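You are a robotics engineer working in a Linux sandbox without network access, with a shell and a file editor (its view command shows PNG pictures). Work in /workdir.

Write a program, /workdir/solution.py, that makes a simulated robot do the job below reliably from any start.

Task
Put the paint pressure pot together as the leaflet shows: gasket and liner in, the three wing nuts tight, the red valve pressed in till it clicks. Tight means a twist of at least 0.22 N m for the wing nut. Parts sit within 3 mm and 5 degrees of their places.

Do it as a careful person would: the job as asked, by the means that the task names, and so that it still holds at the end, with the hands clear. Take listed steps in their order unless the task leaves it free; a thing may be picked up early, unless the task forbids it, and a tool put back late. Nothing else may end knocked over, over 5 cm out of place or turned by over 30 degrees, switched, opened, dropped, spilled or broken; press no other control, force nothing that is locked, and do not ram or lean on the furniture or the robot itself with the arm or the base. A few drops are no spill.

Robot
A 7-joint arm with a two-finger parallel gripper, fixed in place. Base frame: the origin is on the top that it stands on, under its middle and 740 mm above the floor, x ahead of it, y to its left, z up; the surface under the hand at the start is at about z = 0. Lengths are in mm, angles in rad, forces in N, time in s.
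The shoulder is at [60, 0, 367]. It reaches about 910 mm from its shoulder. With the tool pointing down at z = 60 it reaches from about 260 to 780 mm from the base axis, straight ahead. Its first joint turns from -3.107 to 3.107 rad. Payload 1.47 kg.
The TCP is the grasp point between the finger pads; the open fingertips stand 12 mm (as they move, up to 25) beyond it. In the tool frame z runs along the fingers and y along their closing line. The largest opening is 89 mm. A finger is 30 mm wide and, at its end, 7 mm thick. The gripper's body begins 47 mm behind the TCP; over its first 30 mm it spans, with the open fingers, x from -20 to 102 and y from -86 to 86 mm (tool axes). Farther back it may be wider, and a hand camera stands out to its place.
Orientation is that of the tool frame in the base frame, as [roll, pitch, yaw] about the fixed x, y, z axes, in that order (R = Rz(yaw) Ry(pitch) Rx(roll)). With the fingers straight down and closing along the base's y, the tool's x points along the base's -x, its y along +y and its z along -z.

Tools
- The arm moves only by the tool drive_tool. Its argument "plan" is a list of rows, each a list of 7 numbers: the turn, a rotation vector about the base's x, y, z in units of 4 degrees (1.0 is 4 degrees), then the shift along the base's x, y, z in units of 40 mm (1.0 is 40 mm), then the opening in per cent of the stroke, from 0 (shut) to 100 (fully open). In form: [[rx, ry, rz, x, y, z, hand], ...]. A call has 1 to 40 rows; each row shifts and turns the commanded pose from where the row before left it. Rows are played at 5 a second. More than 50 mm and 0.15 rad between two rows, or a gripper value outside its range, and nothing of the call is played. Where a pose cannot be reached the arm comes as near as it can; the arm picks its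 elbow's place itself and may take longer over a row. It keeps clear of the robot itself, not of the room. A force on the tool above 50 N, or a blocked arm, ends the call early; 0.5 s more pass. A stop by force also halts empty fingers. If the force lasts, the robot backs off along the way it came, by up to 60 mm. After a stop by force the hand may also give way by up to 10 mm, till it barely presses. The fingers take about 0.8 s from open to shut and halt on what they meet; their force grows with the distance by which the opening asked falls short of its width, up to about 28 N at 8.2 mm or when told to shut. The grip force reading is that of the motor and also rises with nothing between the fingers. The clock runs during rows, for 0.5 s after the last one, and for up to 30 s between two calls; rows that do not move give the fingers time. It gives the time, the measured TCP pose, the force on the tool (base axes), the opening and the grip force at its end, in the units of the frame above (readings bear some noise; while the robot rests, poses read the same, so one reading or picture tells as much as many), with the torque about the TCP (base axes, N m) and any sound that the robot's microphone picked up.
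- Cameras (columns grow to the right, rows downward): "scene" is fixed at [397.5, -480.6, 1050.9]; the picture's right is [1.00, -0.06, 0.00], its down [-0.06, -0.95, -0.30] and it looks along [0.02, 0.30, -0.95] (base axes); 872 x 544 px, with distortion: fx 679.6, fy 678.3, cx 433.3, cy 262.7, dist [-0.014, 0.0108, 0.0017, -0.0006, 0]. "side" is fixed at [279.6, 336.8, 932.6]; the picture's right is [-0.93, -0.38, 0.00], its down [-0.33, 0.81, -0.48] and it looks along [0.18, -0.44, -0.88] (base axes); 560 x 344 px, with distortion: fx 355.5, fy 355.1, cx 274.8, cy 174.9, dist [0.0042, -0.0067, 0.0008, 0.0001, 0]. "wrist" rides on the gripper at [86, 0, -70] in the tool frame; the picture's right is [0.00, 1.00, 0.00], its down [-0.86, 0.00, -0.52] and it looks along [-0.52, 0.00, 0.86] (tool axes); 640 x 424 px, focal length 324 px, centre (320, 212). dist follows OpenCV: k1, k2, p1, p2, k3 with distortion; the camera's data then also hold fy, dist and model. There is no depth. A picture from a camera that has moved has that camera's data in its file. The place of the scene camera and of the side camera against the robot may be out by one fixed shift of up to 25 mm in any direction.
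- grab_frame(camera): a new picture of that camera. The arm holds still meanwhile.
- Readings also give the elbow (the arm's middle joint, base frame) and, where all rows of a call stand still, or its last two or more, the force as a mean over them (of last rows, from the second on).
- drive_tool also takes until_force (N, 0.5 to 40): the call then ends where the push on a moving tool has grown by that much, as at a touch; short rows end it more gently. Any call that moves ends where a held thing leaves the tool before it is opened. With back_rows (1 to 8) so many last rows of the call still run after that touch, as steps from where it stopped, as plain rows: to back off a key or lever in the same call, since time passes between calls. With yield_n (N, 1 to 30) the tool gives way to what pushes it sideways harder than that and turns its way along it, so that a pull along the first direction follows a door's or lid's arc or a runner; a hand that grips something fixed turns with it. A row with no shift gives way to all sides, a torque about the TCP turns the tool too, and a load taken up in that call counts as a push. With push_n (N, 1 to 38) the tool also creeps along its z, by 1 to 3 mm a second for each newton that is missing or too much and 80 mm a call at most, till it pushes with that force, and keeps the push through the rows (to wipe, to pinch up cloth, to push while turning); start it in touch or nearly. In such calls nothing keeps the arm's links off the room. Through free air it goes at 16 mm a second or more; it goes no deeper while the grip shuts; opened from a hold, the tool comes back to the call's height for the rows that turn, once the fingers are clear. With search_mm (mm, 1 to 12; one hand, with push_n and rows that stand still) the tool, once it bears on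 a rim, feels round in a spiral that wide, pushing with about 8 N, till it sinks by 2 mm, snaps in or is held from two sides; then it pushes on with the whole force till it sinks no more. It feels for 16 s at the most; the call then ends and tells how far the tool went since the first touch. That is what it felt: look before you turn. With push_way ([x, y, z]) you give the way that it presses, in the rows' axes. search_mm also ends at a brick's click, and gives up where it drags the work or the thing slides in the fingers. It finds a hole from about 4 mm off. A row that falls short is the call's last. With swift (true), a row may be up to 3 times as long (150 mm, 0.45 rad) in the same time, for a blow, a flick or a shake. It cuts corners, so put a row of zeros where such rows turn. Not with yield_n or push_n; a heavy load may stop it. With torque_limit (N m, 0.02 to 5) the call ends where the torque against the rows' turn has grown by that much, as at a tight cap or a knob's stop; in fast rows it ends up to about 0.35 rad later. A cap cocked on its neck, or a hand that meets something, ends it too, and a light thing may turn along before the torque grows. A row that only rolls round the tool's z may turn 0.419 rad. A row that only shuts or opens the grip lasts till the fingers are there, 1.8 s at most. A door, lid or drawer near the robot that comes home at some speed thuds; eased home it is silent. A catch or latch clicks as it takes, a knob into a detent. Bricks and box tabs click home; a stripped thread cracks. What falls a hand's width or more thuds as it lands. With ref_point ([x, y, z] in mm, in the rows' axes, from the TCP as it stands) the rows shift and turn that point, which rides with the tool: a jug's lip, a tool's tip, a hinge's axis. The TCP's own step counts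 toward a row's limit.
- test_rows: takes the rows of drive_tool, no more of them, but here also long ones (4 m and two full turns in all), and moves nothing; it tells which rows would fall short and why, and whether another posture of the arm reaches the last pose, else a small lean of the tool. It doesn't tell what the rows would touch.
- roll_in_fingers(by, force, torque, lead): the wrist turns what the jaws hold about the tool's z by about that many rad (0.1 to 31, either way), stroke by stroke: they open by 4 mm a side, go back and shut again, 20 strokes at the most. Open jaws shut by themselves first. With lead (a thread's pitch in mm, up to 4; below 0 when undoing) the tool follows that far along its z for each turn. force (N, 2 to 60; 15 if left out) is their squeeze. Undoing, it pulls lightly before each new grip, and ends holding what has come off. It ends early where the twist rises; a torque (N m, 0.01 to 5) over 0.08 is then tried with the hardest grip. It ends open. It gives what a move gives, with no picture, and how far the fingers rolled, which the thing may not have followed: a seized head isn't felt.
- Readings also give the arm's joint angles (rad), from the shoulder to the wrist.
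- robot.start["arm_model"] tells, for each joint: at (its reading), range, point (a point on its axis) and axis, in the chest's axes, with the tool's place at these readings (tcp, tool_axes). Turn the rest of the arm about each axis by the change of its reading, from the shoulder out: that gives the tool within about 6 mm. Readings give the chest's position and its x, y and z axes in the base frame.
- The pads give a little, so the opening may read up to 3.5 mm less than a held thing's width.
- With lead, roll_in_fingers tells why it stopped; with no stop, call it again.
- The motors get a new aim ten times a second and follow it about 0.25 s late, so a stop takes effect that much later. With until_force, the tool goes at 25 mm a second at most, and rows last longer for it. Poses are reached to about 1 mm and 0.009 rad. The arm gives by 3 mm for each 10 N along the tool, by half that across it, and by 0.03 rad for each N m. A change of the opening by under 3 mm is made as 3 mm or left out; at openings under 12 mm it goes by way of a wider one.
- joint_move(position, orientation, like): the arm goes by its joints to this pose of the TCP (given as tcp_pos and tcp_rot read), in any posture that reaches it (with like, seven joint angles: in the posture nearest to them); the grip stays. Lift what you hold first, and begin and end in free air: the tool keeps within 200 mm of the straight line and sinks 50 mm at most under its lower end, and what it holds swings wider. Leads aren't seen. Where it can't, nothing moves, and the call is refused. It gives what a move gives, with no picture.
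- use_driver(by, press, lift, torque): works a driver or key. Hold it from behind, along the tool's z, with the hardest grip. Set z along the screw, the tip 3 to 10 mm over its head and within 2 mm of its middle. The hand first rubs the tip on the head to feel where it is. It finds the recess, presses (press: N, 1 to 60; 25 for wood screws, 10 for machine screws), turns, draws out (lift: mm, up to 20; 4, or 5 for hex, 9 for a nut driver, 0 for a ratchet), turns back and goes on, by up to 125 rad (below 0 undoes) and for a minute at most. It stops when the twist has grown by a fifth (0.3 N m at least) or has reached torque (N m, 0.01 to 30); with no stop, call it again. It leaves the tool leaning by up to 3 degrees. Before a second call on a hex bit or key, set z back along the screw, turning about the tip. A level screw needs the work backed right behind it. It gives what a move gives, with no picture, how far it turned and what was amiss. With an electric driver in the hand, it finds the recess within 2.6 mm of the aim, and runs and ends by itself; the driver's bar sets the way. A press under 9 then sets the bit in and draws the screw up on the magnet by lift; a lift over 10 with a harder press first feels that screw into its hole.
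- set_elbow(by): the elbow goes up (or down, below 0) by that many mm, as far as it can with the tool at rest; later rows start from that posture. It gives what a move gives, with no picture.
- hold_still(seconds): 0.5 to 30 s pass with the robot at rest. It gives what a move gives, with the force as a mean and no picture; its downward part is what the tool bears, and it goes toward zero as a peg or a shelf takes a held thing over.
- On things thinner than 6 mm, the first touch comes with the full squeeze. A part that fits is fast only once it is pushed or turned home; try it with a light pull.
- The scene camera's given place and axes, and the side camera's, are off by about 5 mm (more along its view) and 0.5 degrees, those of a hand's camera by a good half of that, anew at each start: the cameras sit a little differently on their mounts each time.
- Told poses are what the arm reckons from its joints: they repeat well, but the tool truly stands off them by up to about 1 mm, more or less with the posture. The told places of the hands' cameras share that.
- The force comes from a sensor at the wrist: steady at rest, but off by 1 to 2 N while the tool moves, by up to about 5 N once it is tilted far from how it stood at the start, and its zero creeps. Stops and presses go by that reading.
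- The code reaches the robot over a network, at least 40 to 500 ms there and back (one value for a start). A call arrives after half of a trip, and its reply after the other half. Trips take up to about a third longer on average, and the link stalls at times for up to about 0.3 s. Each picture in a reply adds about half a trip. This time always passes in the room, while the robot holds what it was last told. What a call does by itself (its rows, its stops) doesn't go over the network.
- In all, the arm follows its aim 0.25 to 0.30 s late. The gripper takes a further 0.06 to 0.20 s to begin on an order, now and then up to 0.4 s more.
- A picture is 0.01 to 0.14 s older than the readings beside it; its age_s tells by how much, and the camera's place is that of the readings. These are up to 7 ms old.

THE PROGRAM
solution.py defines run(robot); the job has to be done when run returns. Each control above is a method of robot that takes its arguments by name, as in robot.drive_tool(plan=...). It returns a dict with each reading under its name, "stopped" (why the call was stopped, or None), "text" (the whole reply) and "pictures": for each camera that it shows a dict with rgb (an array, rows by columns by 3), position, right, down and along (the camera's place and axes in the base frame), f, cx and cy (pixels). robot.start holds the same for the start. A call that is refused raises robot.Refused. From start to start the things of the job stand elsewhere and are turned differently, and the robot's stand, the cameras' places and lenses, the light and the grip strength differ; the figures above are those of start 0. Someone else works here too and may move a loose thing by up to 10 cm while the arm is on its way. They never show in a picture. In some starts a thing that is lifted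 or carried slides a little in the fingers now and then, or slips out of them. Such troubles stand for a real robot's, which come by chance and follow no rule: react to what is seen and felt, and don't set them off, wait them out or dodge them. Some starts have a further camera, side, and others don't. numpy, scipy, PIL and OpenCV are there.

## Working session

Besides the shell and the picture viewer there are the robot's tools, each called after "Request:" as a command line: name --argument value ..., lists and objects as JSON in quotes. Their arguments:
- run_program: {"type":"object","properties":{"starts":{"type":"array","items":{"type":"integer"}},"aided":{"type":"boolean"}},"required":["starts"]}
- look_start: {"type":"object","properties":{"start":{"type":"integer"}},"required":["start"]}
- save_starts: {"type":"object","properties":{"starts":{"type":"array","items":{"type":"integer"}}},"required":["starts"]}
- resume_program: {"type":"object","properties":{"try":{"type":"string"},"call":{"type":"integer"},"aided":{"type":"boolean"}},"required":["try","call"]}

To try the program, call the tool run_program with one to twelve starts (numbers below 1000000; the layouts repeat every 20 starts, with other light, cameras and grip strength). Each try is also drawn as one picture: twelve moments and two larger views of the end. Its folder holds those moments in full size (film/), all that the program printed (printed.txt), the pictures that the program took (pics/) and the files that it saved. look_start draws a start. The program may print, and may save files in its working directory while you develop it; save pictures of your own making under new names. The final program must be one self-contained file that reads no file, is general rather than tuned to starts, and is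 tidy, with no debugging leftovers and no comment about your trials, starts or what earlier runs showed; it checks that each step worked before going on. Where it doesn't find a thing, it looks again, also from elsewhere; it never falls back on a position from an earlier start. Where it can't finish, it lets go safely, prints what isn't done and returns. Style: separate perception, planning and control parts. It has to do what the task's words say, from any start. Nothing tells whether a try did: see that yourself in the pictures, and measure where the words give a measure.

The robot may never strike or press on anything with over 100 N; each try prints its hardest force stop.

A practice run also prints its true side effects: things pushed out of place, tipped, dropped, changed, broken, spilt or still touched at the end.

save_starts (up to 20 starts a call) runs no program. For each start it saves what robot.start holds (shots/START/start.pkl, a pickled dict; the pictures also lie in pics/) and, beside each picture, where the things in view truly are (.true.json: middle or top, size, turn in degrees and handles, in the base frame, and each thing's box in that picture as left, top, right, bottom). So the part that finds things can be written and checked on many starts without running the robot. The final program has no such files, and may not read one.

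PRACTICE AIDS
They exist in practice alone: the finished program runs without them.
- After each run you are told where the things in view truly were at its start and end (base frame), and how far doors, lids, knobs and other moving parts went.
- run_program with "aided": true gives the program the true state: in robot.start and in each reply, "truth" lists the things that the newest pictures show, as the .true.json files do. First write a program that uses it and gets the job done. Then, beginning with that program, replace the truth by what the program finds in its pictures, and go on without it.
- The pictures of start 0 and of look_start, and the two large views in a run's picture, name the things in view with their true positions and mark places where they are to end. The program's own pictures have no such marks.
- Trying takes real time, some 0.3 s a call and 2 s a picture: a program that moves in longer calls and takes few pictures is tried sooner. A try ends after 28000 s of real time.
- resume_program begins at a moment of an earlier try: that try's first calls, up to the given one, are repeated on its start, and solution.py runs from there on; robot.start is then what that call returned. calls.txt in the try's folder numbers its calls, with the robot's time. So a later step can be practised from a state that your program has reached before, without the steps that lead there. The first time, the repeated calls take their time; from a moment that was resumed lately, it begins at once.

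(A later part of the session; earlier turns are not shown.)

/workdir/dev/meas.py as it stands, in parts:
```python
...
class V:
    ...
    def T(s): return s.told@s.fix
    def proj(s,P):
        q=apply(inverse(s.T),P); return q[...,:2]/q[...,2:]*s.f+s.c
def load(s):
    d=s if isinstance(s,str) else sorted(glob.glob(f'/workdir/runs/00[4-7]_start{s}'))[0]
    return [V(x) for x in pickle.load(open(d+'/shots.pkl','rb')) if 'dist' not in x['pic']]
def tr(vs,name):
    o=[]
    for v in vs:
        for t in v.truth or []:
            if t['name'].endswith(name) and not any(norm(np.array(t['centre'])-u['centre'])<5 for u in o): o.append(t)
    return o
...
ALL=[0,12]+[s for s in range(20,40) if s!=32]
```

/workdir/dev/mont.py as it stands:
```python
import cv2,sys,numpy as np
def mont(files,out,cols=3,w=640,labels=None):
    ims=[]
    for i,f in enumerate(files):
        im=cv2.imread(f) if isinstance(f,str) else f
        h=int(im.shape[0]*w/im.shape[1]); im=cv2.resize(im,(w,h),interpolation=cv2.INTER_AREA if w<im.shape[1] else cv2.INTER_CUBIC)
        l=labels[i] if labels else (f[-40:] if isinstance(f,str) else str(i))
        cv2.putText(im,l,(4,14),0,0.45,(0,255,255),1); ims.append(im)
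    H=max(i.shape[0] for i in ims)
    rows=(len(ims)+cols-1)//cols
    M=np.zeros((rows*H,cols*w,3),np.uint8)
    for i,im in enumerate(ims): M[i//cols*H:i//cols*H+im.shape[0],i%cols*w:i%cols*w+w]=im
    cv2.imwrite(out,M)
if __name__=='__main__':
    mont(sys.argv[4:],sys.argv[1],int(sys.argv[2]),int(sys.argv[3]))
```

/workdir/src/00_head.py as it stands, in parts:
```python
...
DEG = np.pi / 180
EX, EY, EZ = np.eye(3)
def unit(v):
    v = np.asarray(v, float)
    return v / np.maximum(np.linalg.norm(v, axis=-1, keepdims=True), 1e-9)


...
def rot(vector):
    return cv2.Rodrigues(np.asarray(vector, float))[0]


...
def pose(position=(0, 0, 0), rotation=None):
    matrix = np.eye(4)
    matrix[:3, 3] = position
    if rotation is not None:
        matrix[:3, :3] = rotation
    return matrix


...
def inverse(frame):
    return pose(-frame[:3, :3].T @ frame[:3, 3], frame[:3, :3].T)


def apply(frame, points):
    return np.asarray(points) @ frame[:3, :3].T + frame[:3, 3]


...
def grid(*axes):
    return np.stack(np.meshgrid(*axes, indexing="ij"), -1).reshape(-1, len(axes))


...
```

View /workdir/tmp/b.jpg

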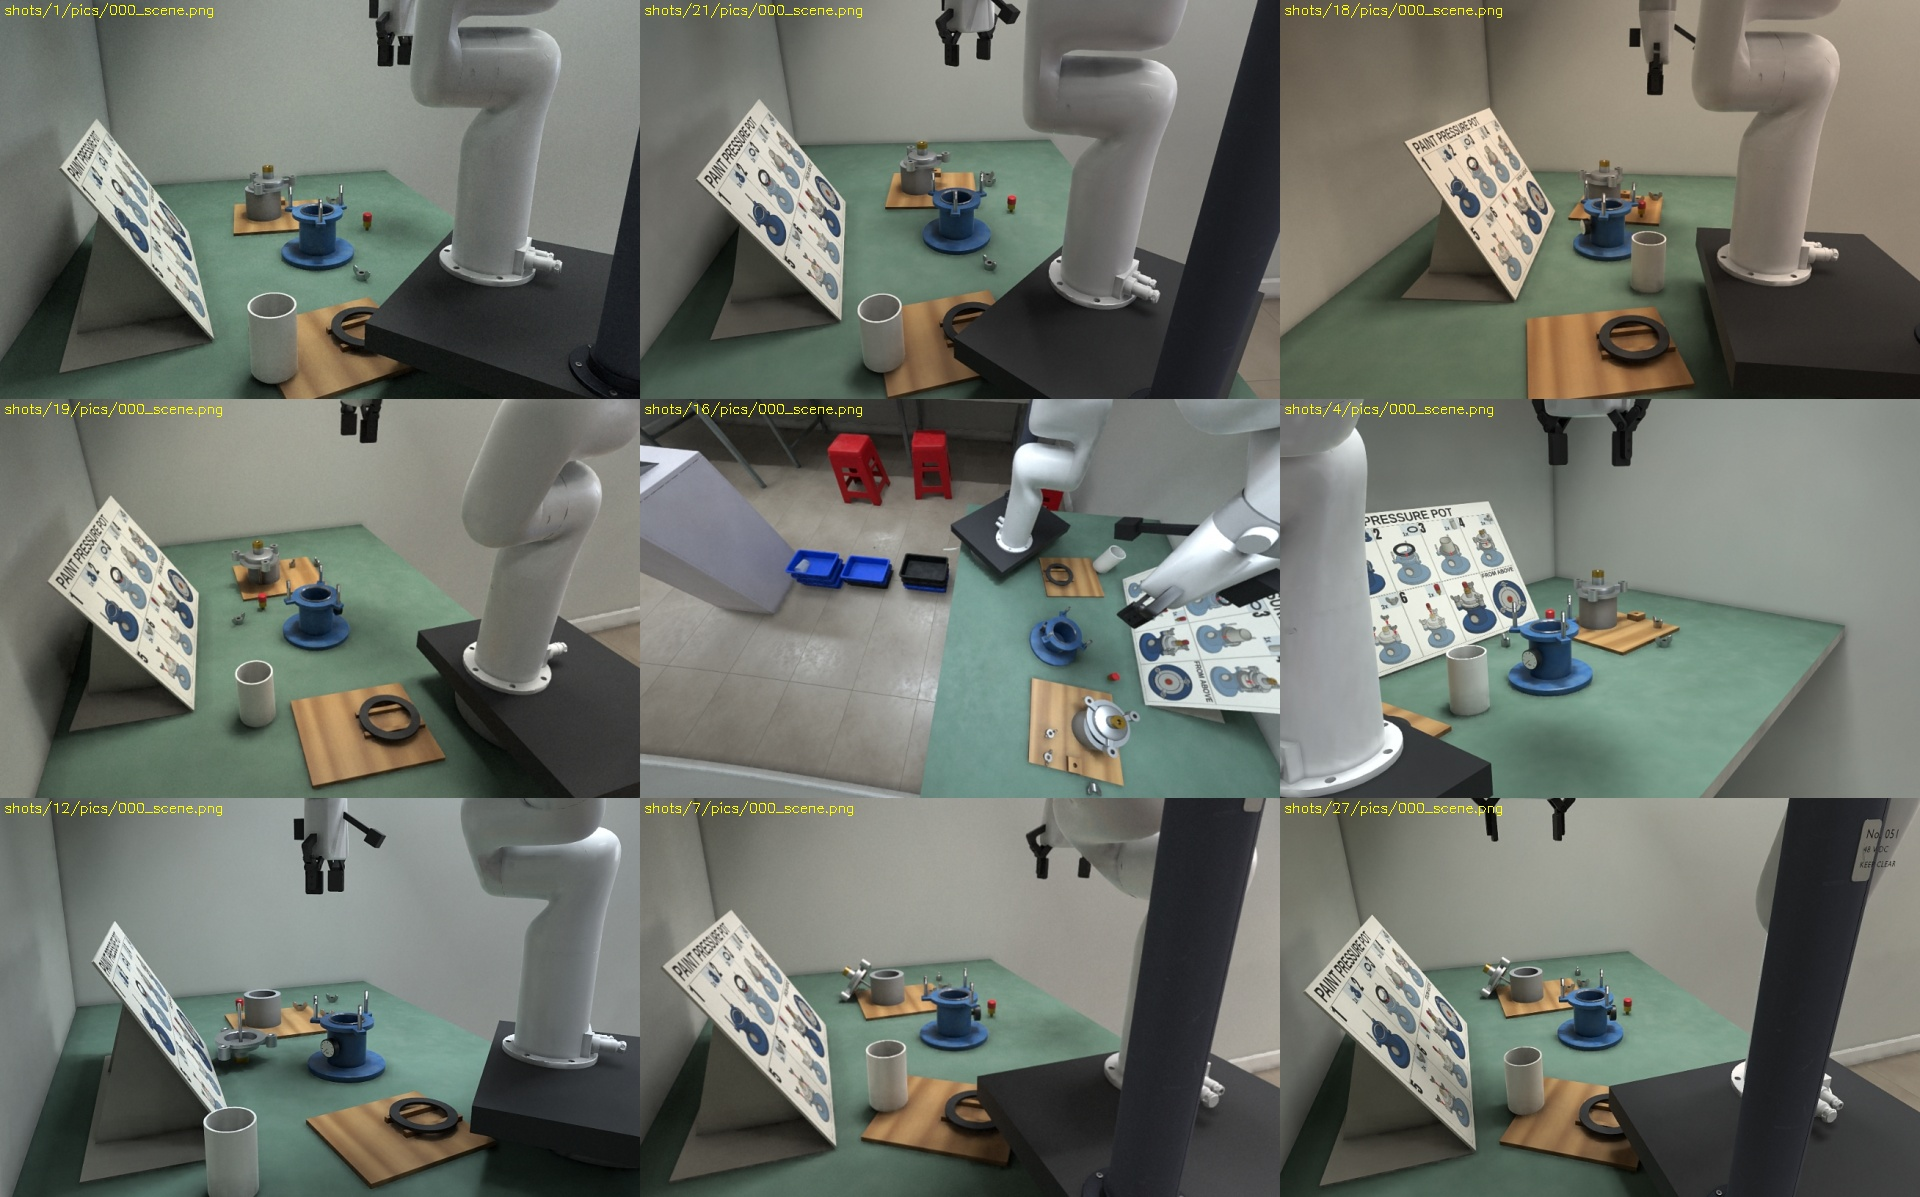

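```bash
cd /workdir && cat > tmp/v.py <<'EOF'
import sys; sys.path.insert(0,'dev')
from meas import *
FIX=pickle.load(open('tmp/fix.pkl','rb'))
ims=[]
def box(x0,x1,y0,y1,z0,z1):
    c=grid([x0,x1],[y0,y1],[z0,z1]).astype(float)
    return np.vstack([a+np.linspace(0,1,40)[:,None]*(b-a) for a in c for b in c if (a!=b).sum()==1])
B=box(-150,150,-150,150,60,100)
for s in (0,1,18,19,12,7):
    p=pickle.load(open(f'shots/{s}/start.pkl','rb'))['pictures']['scene']; im=(255*(p['rgb'][:,:,::-1]/255.)**0.5).astype(np.uint8).copy()
    q=(B-p['position'])@np.c_[p['right'],p['down'],p['along']]; q=q[q[:,2]>50]
    for u in q[:,:2]/q[:,2:]*p['f']+[p['cx'],p['cy']]: cv2.circle(im,tuple(int(a) for a in u),1,(255,0,255),-1)
    ims.append(im)
for s,i in ((21,6),(21,7),(27,7)):
    v=load(s)[i]; v.fix=FIX[s]; im=(255*(v.rgb[:,:,::-1]/255.)**0.5).astype(np.uint8).copy()
    for u in v.proj(B[B[:,0]>0]): cv2.circle(im,tuple(int(a) for a in u),1,(255,0,255),-1)
    ims.append(im[::-1,::-1])
mont(ims,'tmp/a.jpg',3,640)
for s in ALL[1:]:
    vs=load(s); L=tr(vs,'leaflet')[0]; F=inverse(pose(L['centre'],rot(EZ*L['yaw']*DEG)))
    print(s,L['yaw'],[(n,apply(F,t['centre'])[:2].round().tolist()) for n in('lid','nut','valve','cup','pot') for t in tr(vs,n) if apply(F,t['centre'])[1]>-150 or n=='pot'])
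EOF
python3 tmp/v.py
```

```text
12 -47.0 [('lid', [98.0, -146.0]), ('cup', [-279.0, -75.0]), ('pot', [14.0, -331.0])]
20 -50.0 [('pot', [-14.0, -324.0])]
21 -38.0 [('pot', [12.0, -328.0])]
22 -9.0 [('pot', [89.0, -240.0])]
23 -50.0 [('pot', [49.0, -302.0])]
24 -1.0 [('pot', [-16.0, -329.0])]
25 -50.0 [('pot', [-49.0, -353.0])]
26 -46.0 [('pot', [-6.0, -379.0])]
27 -1.0 [('pot', [80.0, -353.0])]
28 -42.0 [('pot', [-67.0, -385.0])]
29 -44.0 [('cup', [-394.0, -105.0]), ('pot', [-59.0, -243.0])]
30 -45.0 [('pot', [-14.0, -380.0])]
31 1.0 [('pot', [9.0, -323.0])]
33 -42.0 [('pot', [-69.0, -246.0])]
34 -41.0 [('cup', [-309.0, -141.0]), ('pot', [1.0, -277.0])]
35 -44.0 [('pot', [-2.0, -304.0])]
36 -50.0 [('pot', [86.0, -345.0])]
37 -44.0 [('pot', [68.0, -382.0])]
38 -87.0 [('pot', [16.0, -237.0])]
39 -95.0 [('pot', [-17.0, -348.0])]
```

View /workdir/tmp/a.jpg

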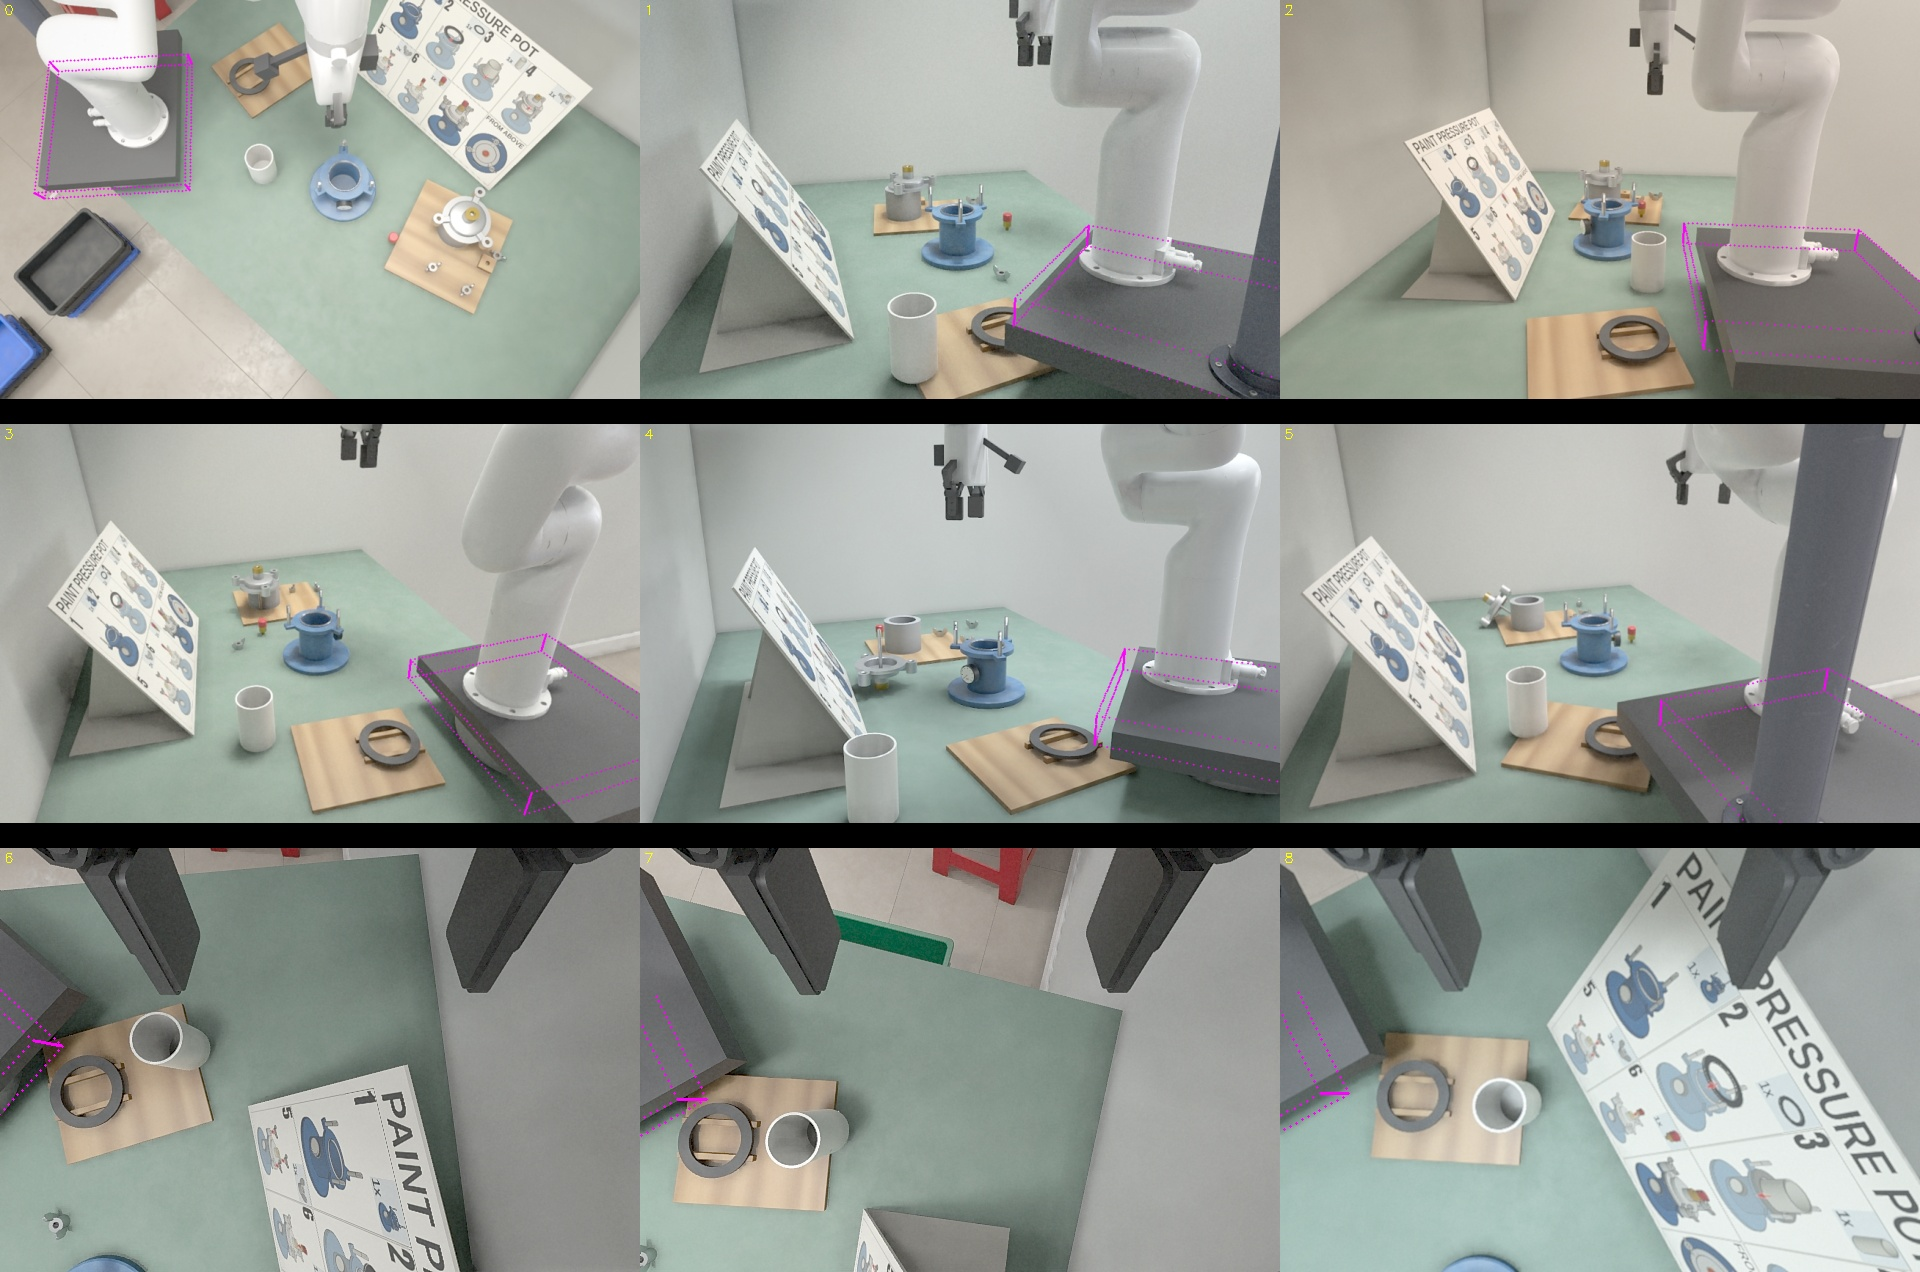

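```bash
cd /workdir && cat > tmp/v2.py <<'EOF'
import sys; sys.path.insert(0,'dev')
from meas import *
FIX=pickle.load(open('tmp/fix.pkl','rb'))
vs=load(21)
for v in vs: v.fix=FIX[21]
for pts in ([(6,54,149),(7,74,211)],[(6,86,148),(7,105,218)]):
    A=0;b=0
    for i,u,w in pts:
        v=vs[i]; d=unit(v.T[:3,:3]@np.r_[(np.array([639-u,423-w])-v.c)/v.f,1]); M=np.eye(3)-np.outer(d,d); A=A+M; b=b+M@v.T[:3,3]
        print([ (v.T[:3,3]+d*(z-v.T[2,3])/d[2]).round() for z in (100,60,50)])
    print(np.linalg.solve(A,b))
EOF
python3 tmp/v2.py; sed -i 's/B=box(-150,150,-150,150,60,100)/B=box(-140,130,-130,210,55,100)/; /^for s in ALL/,$d' tmp/v.py; python3 tmp/v.py
```

```text
[array([134., 199., 100.]), array([100., 186.,  60.]), array([ 92., 183.,  50.])]
[array([132., 203., 100.]), array([113., 179.,  60.]), array([108., 173.,  50.])]
[126.57 196.61  90.14]
[array([161., 223., 100.]), array([130., 213.,  60.]), array([122., 210.,  50.])]
[array([156., 229., 100.]), array([139., 208.,  60.]), array([135., 202.,  50.])]
[147.86 219.    82.4 ]
```

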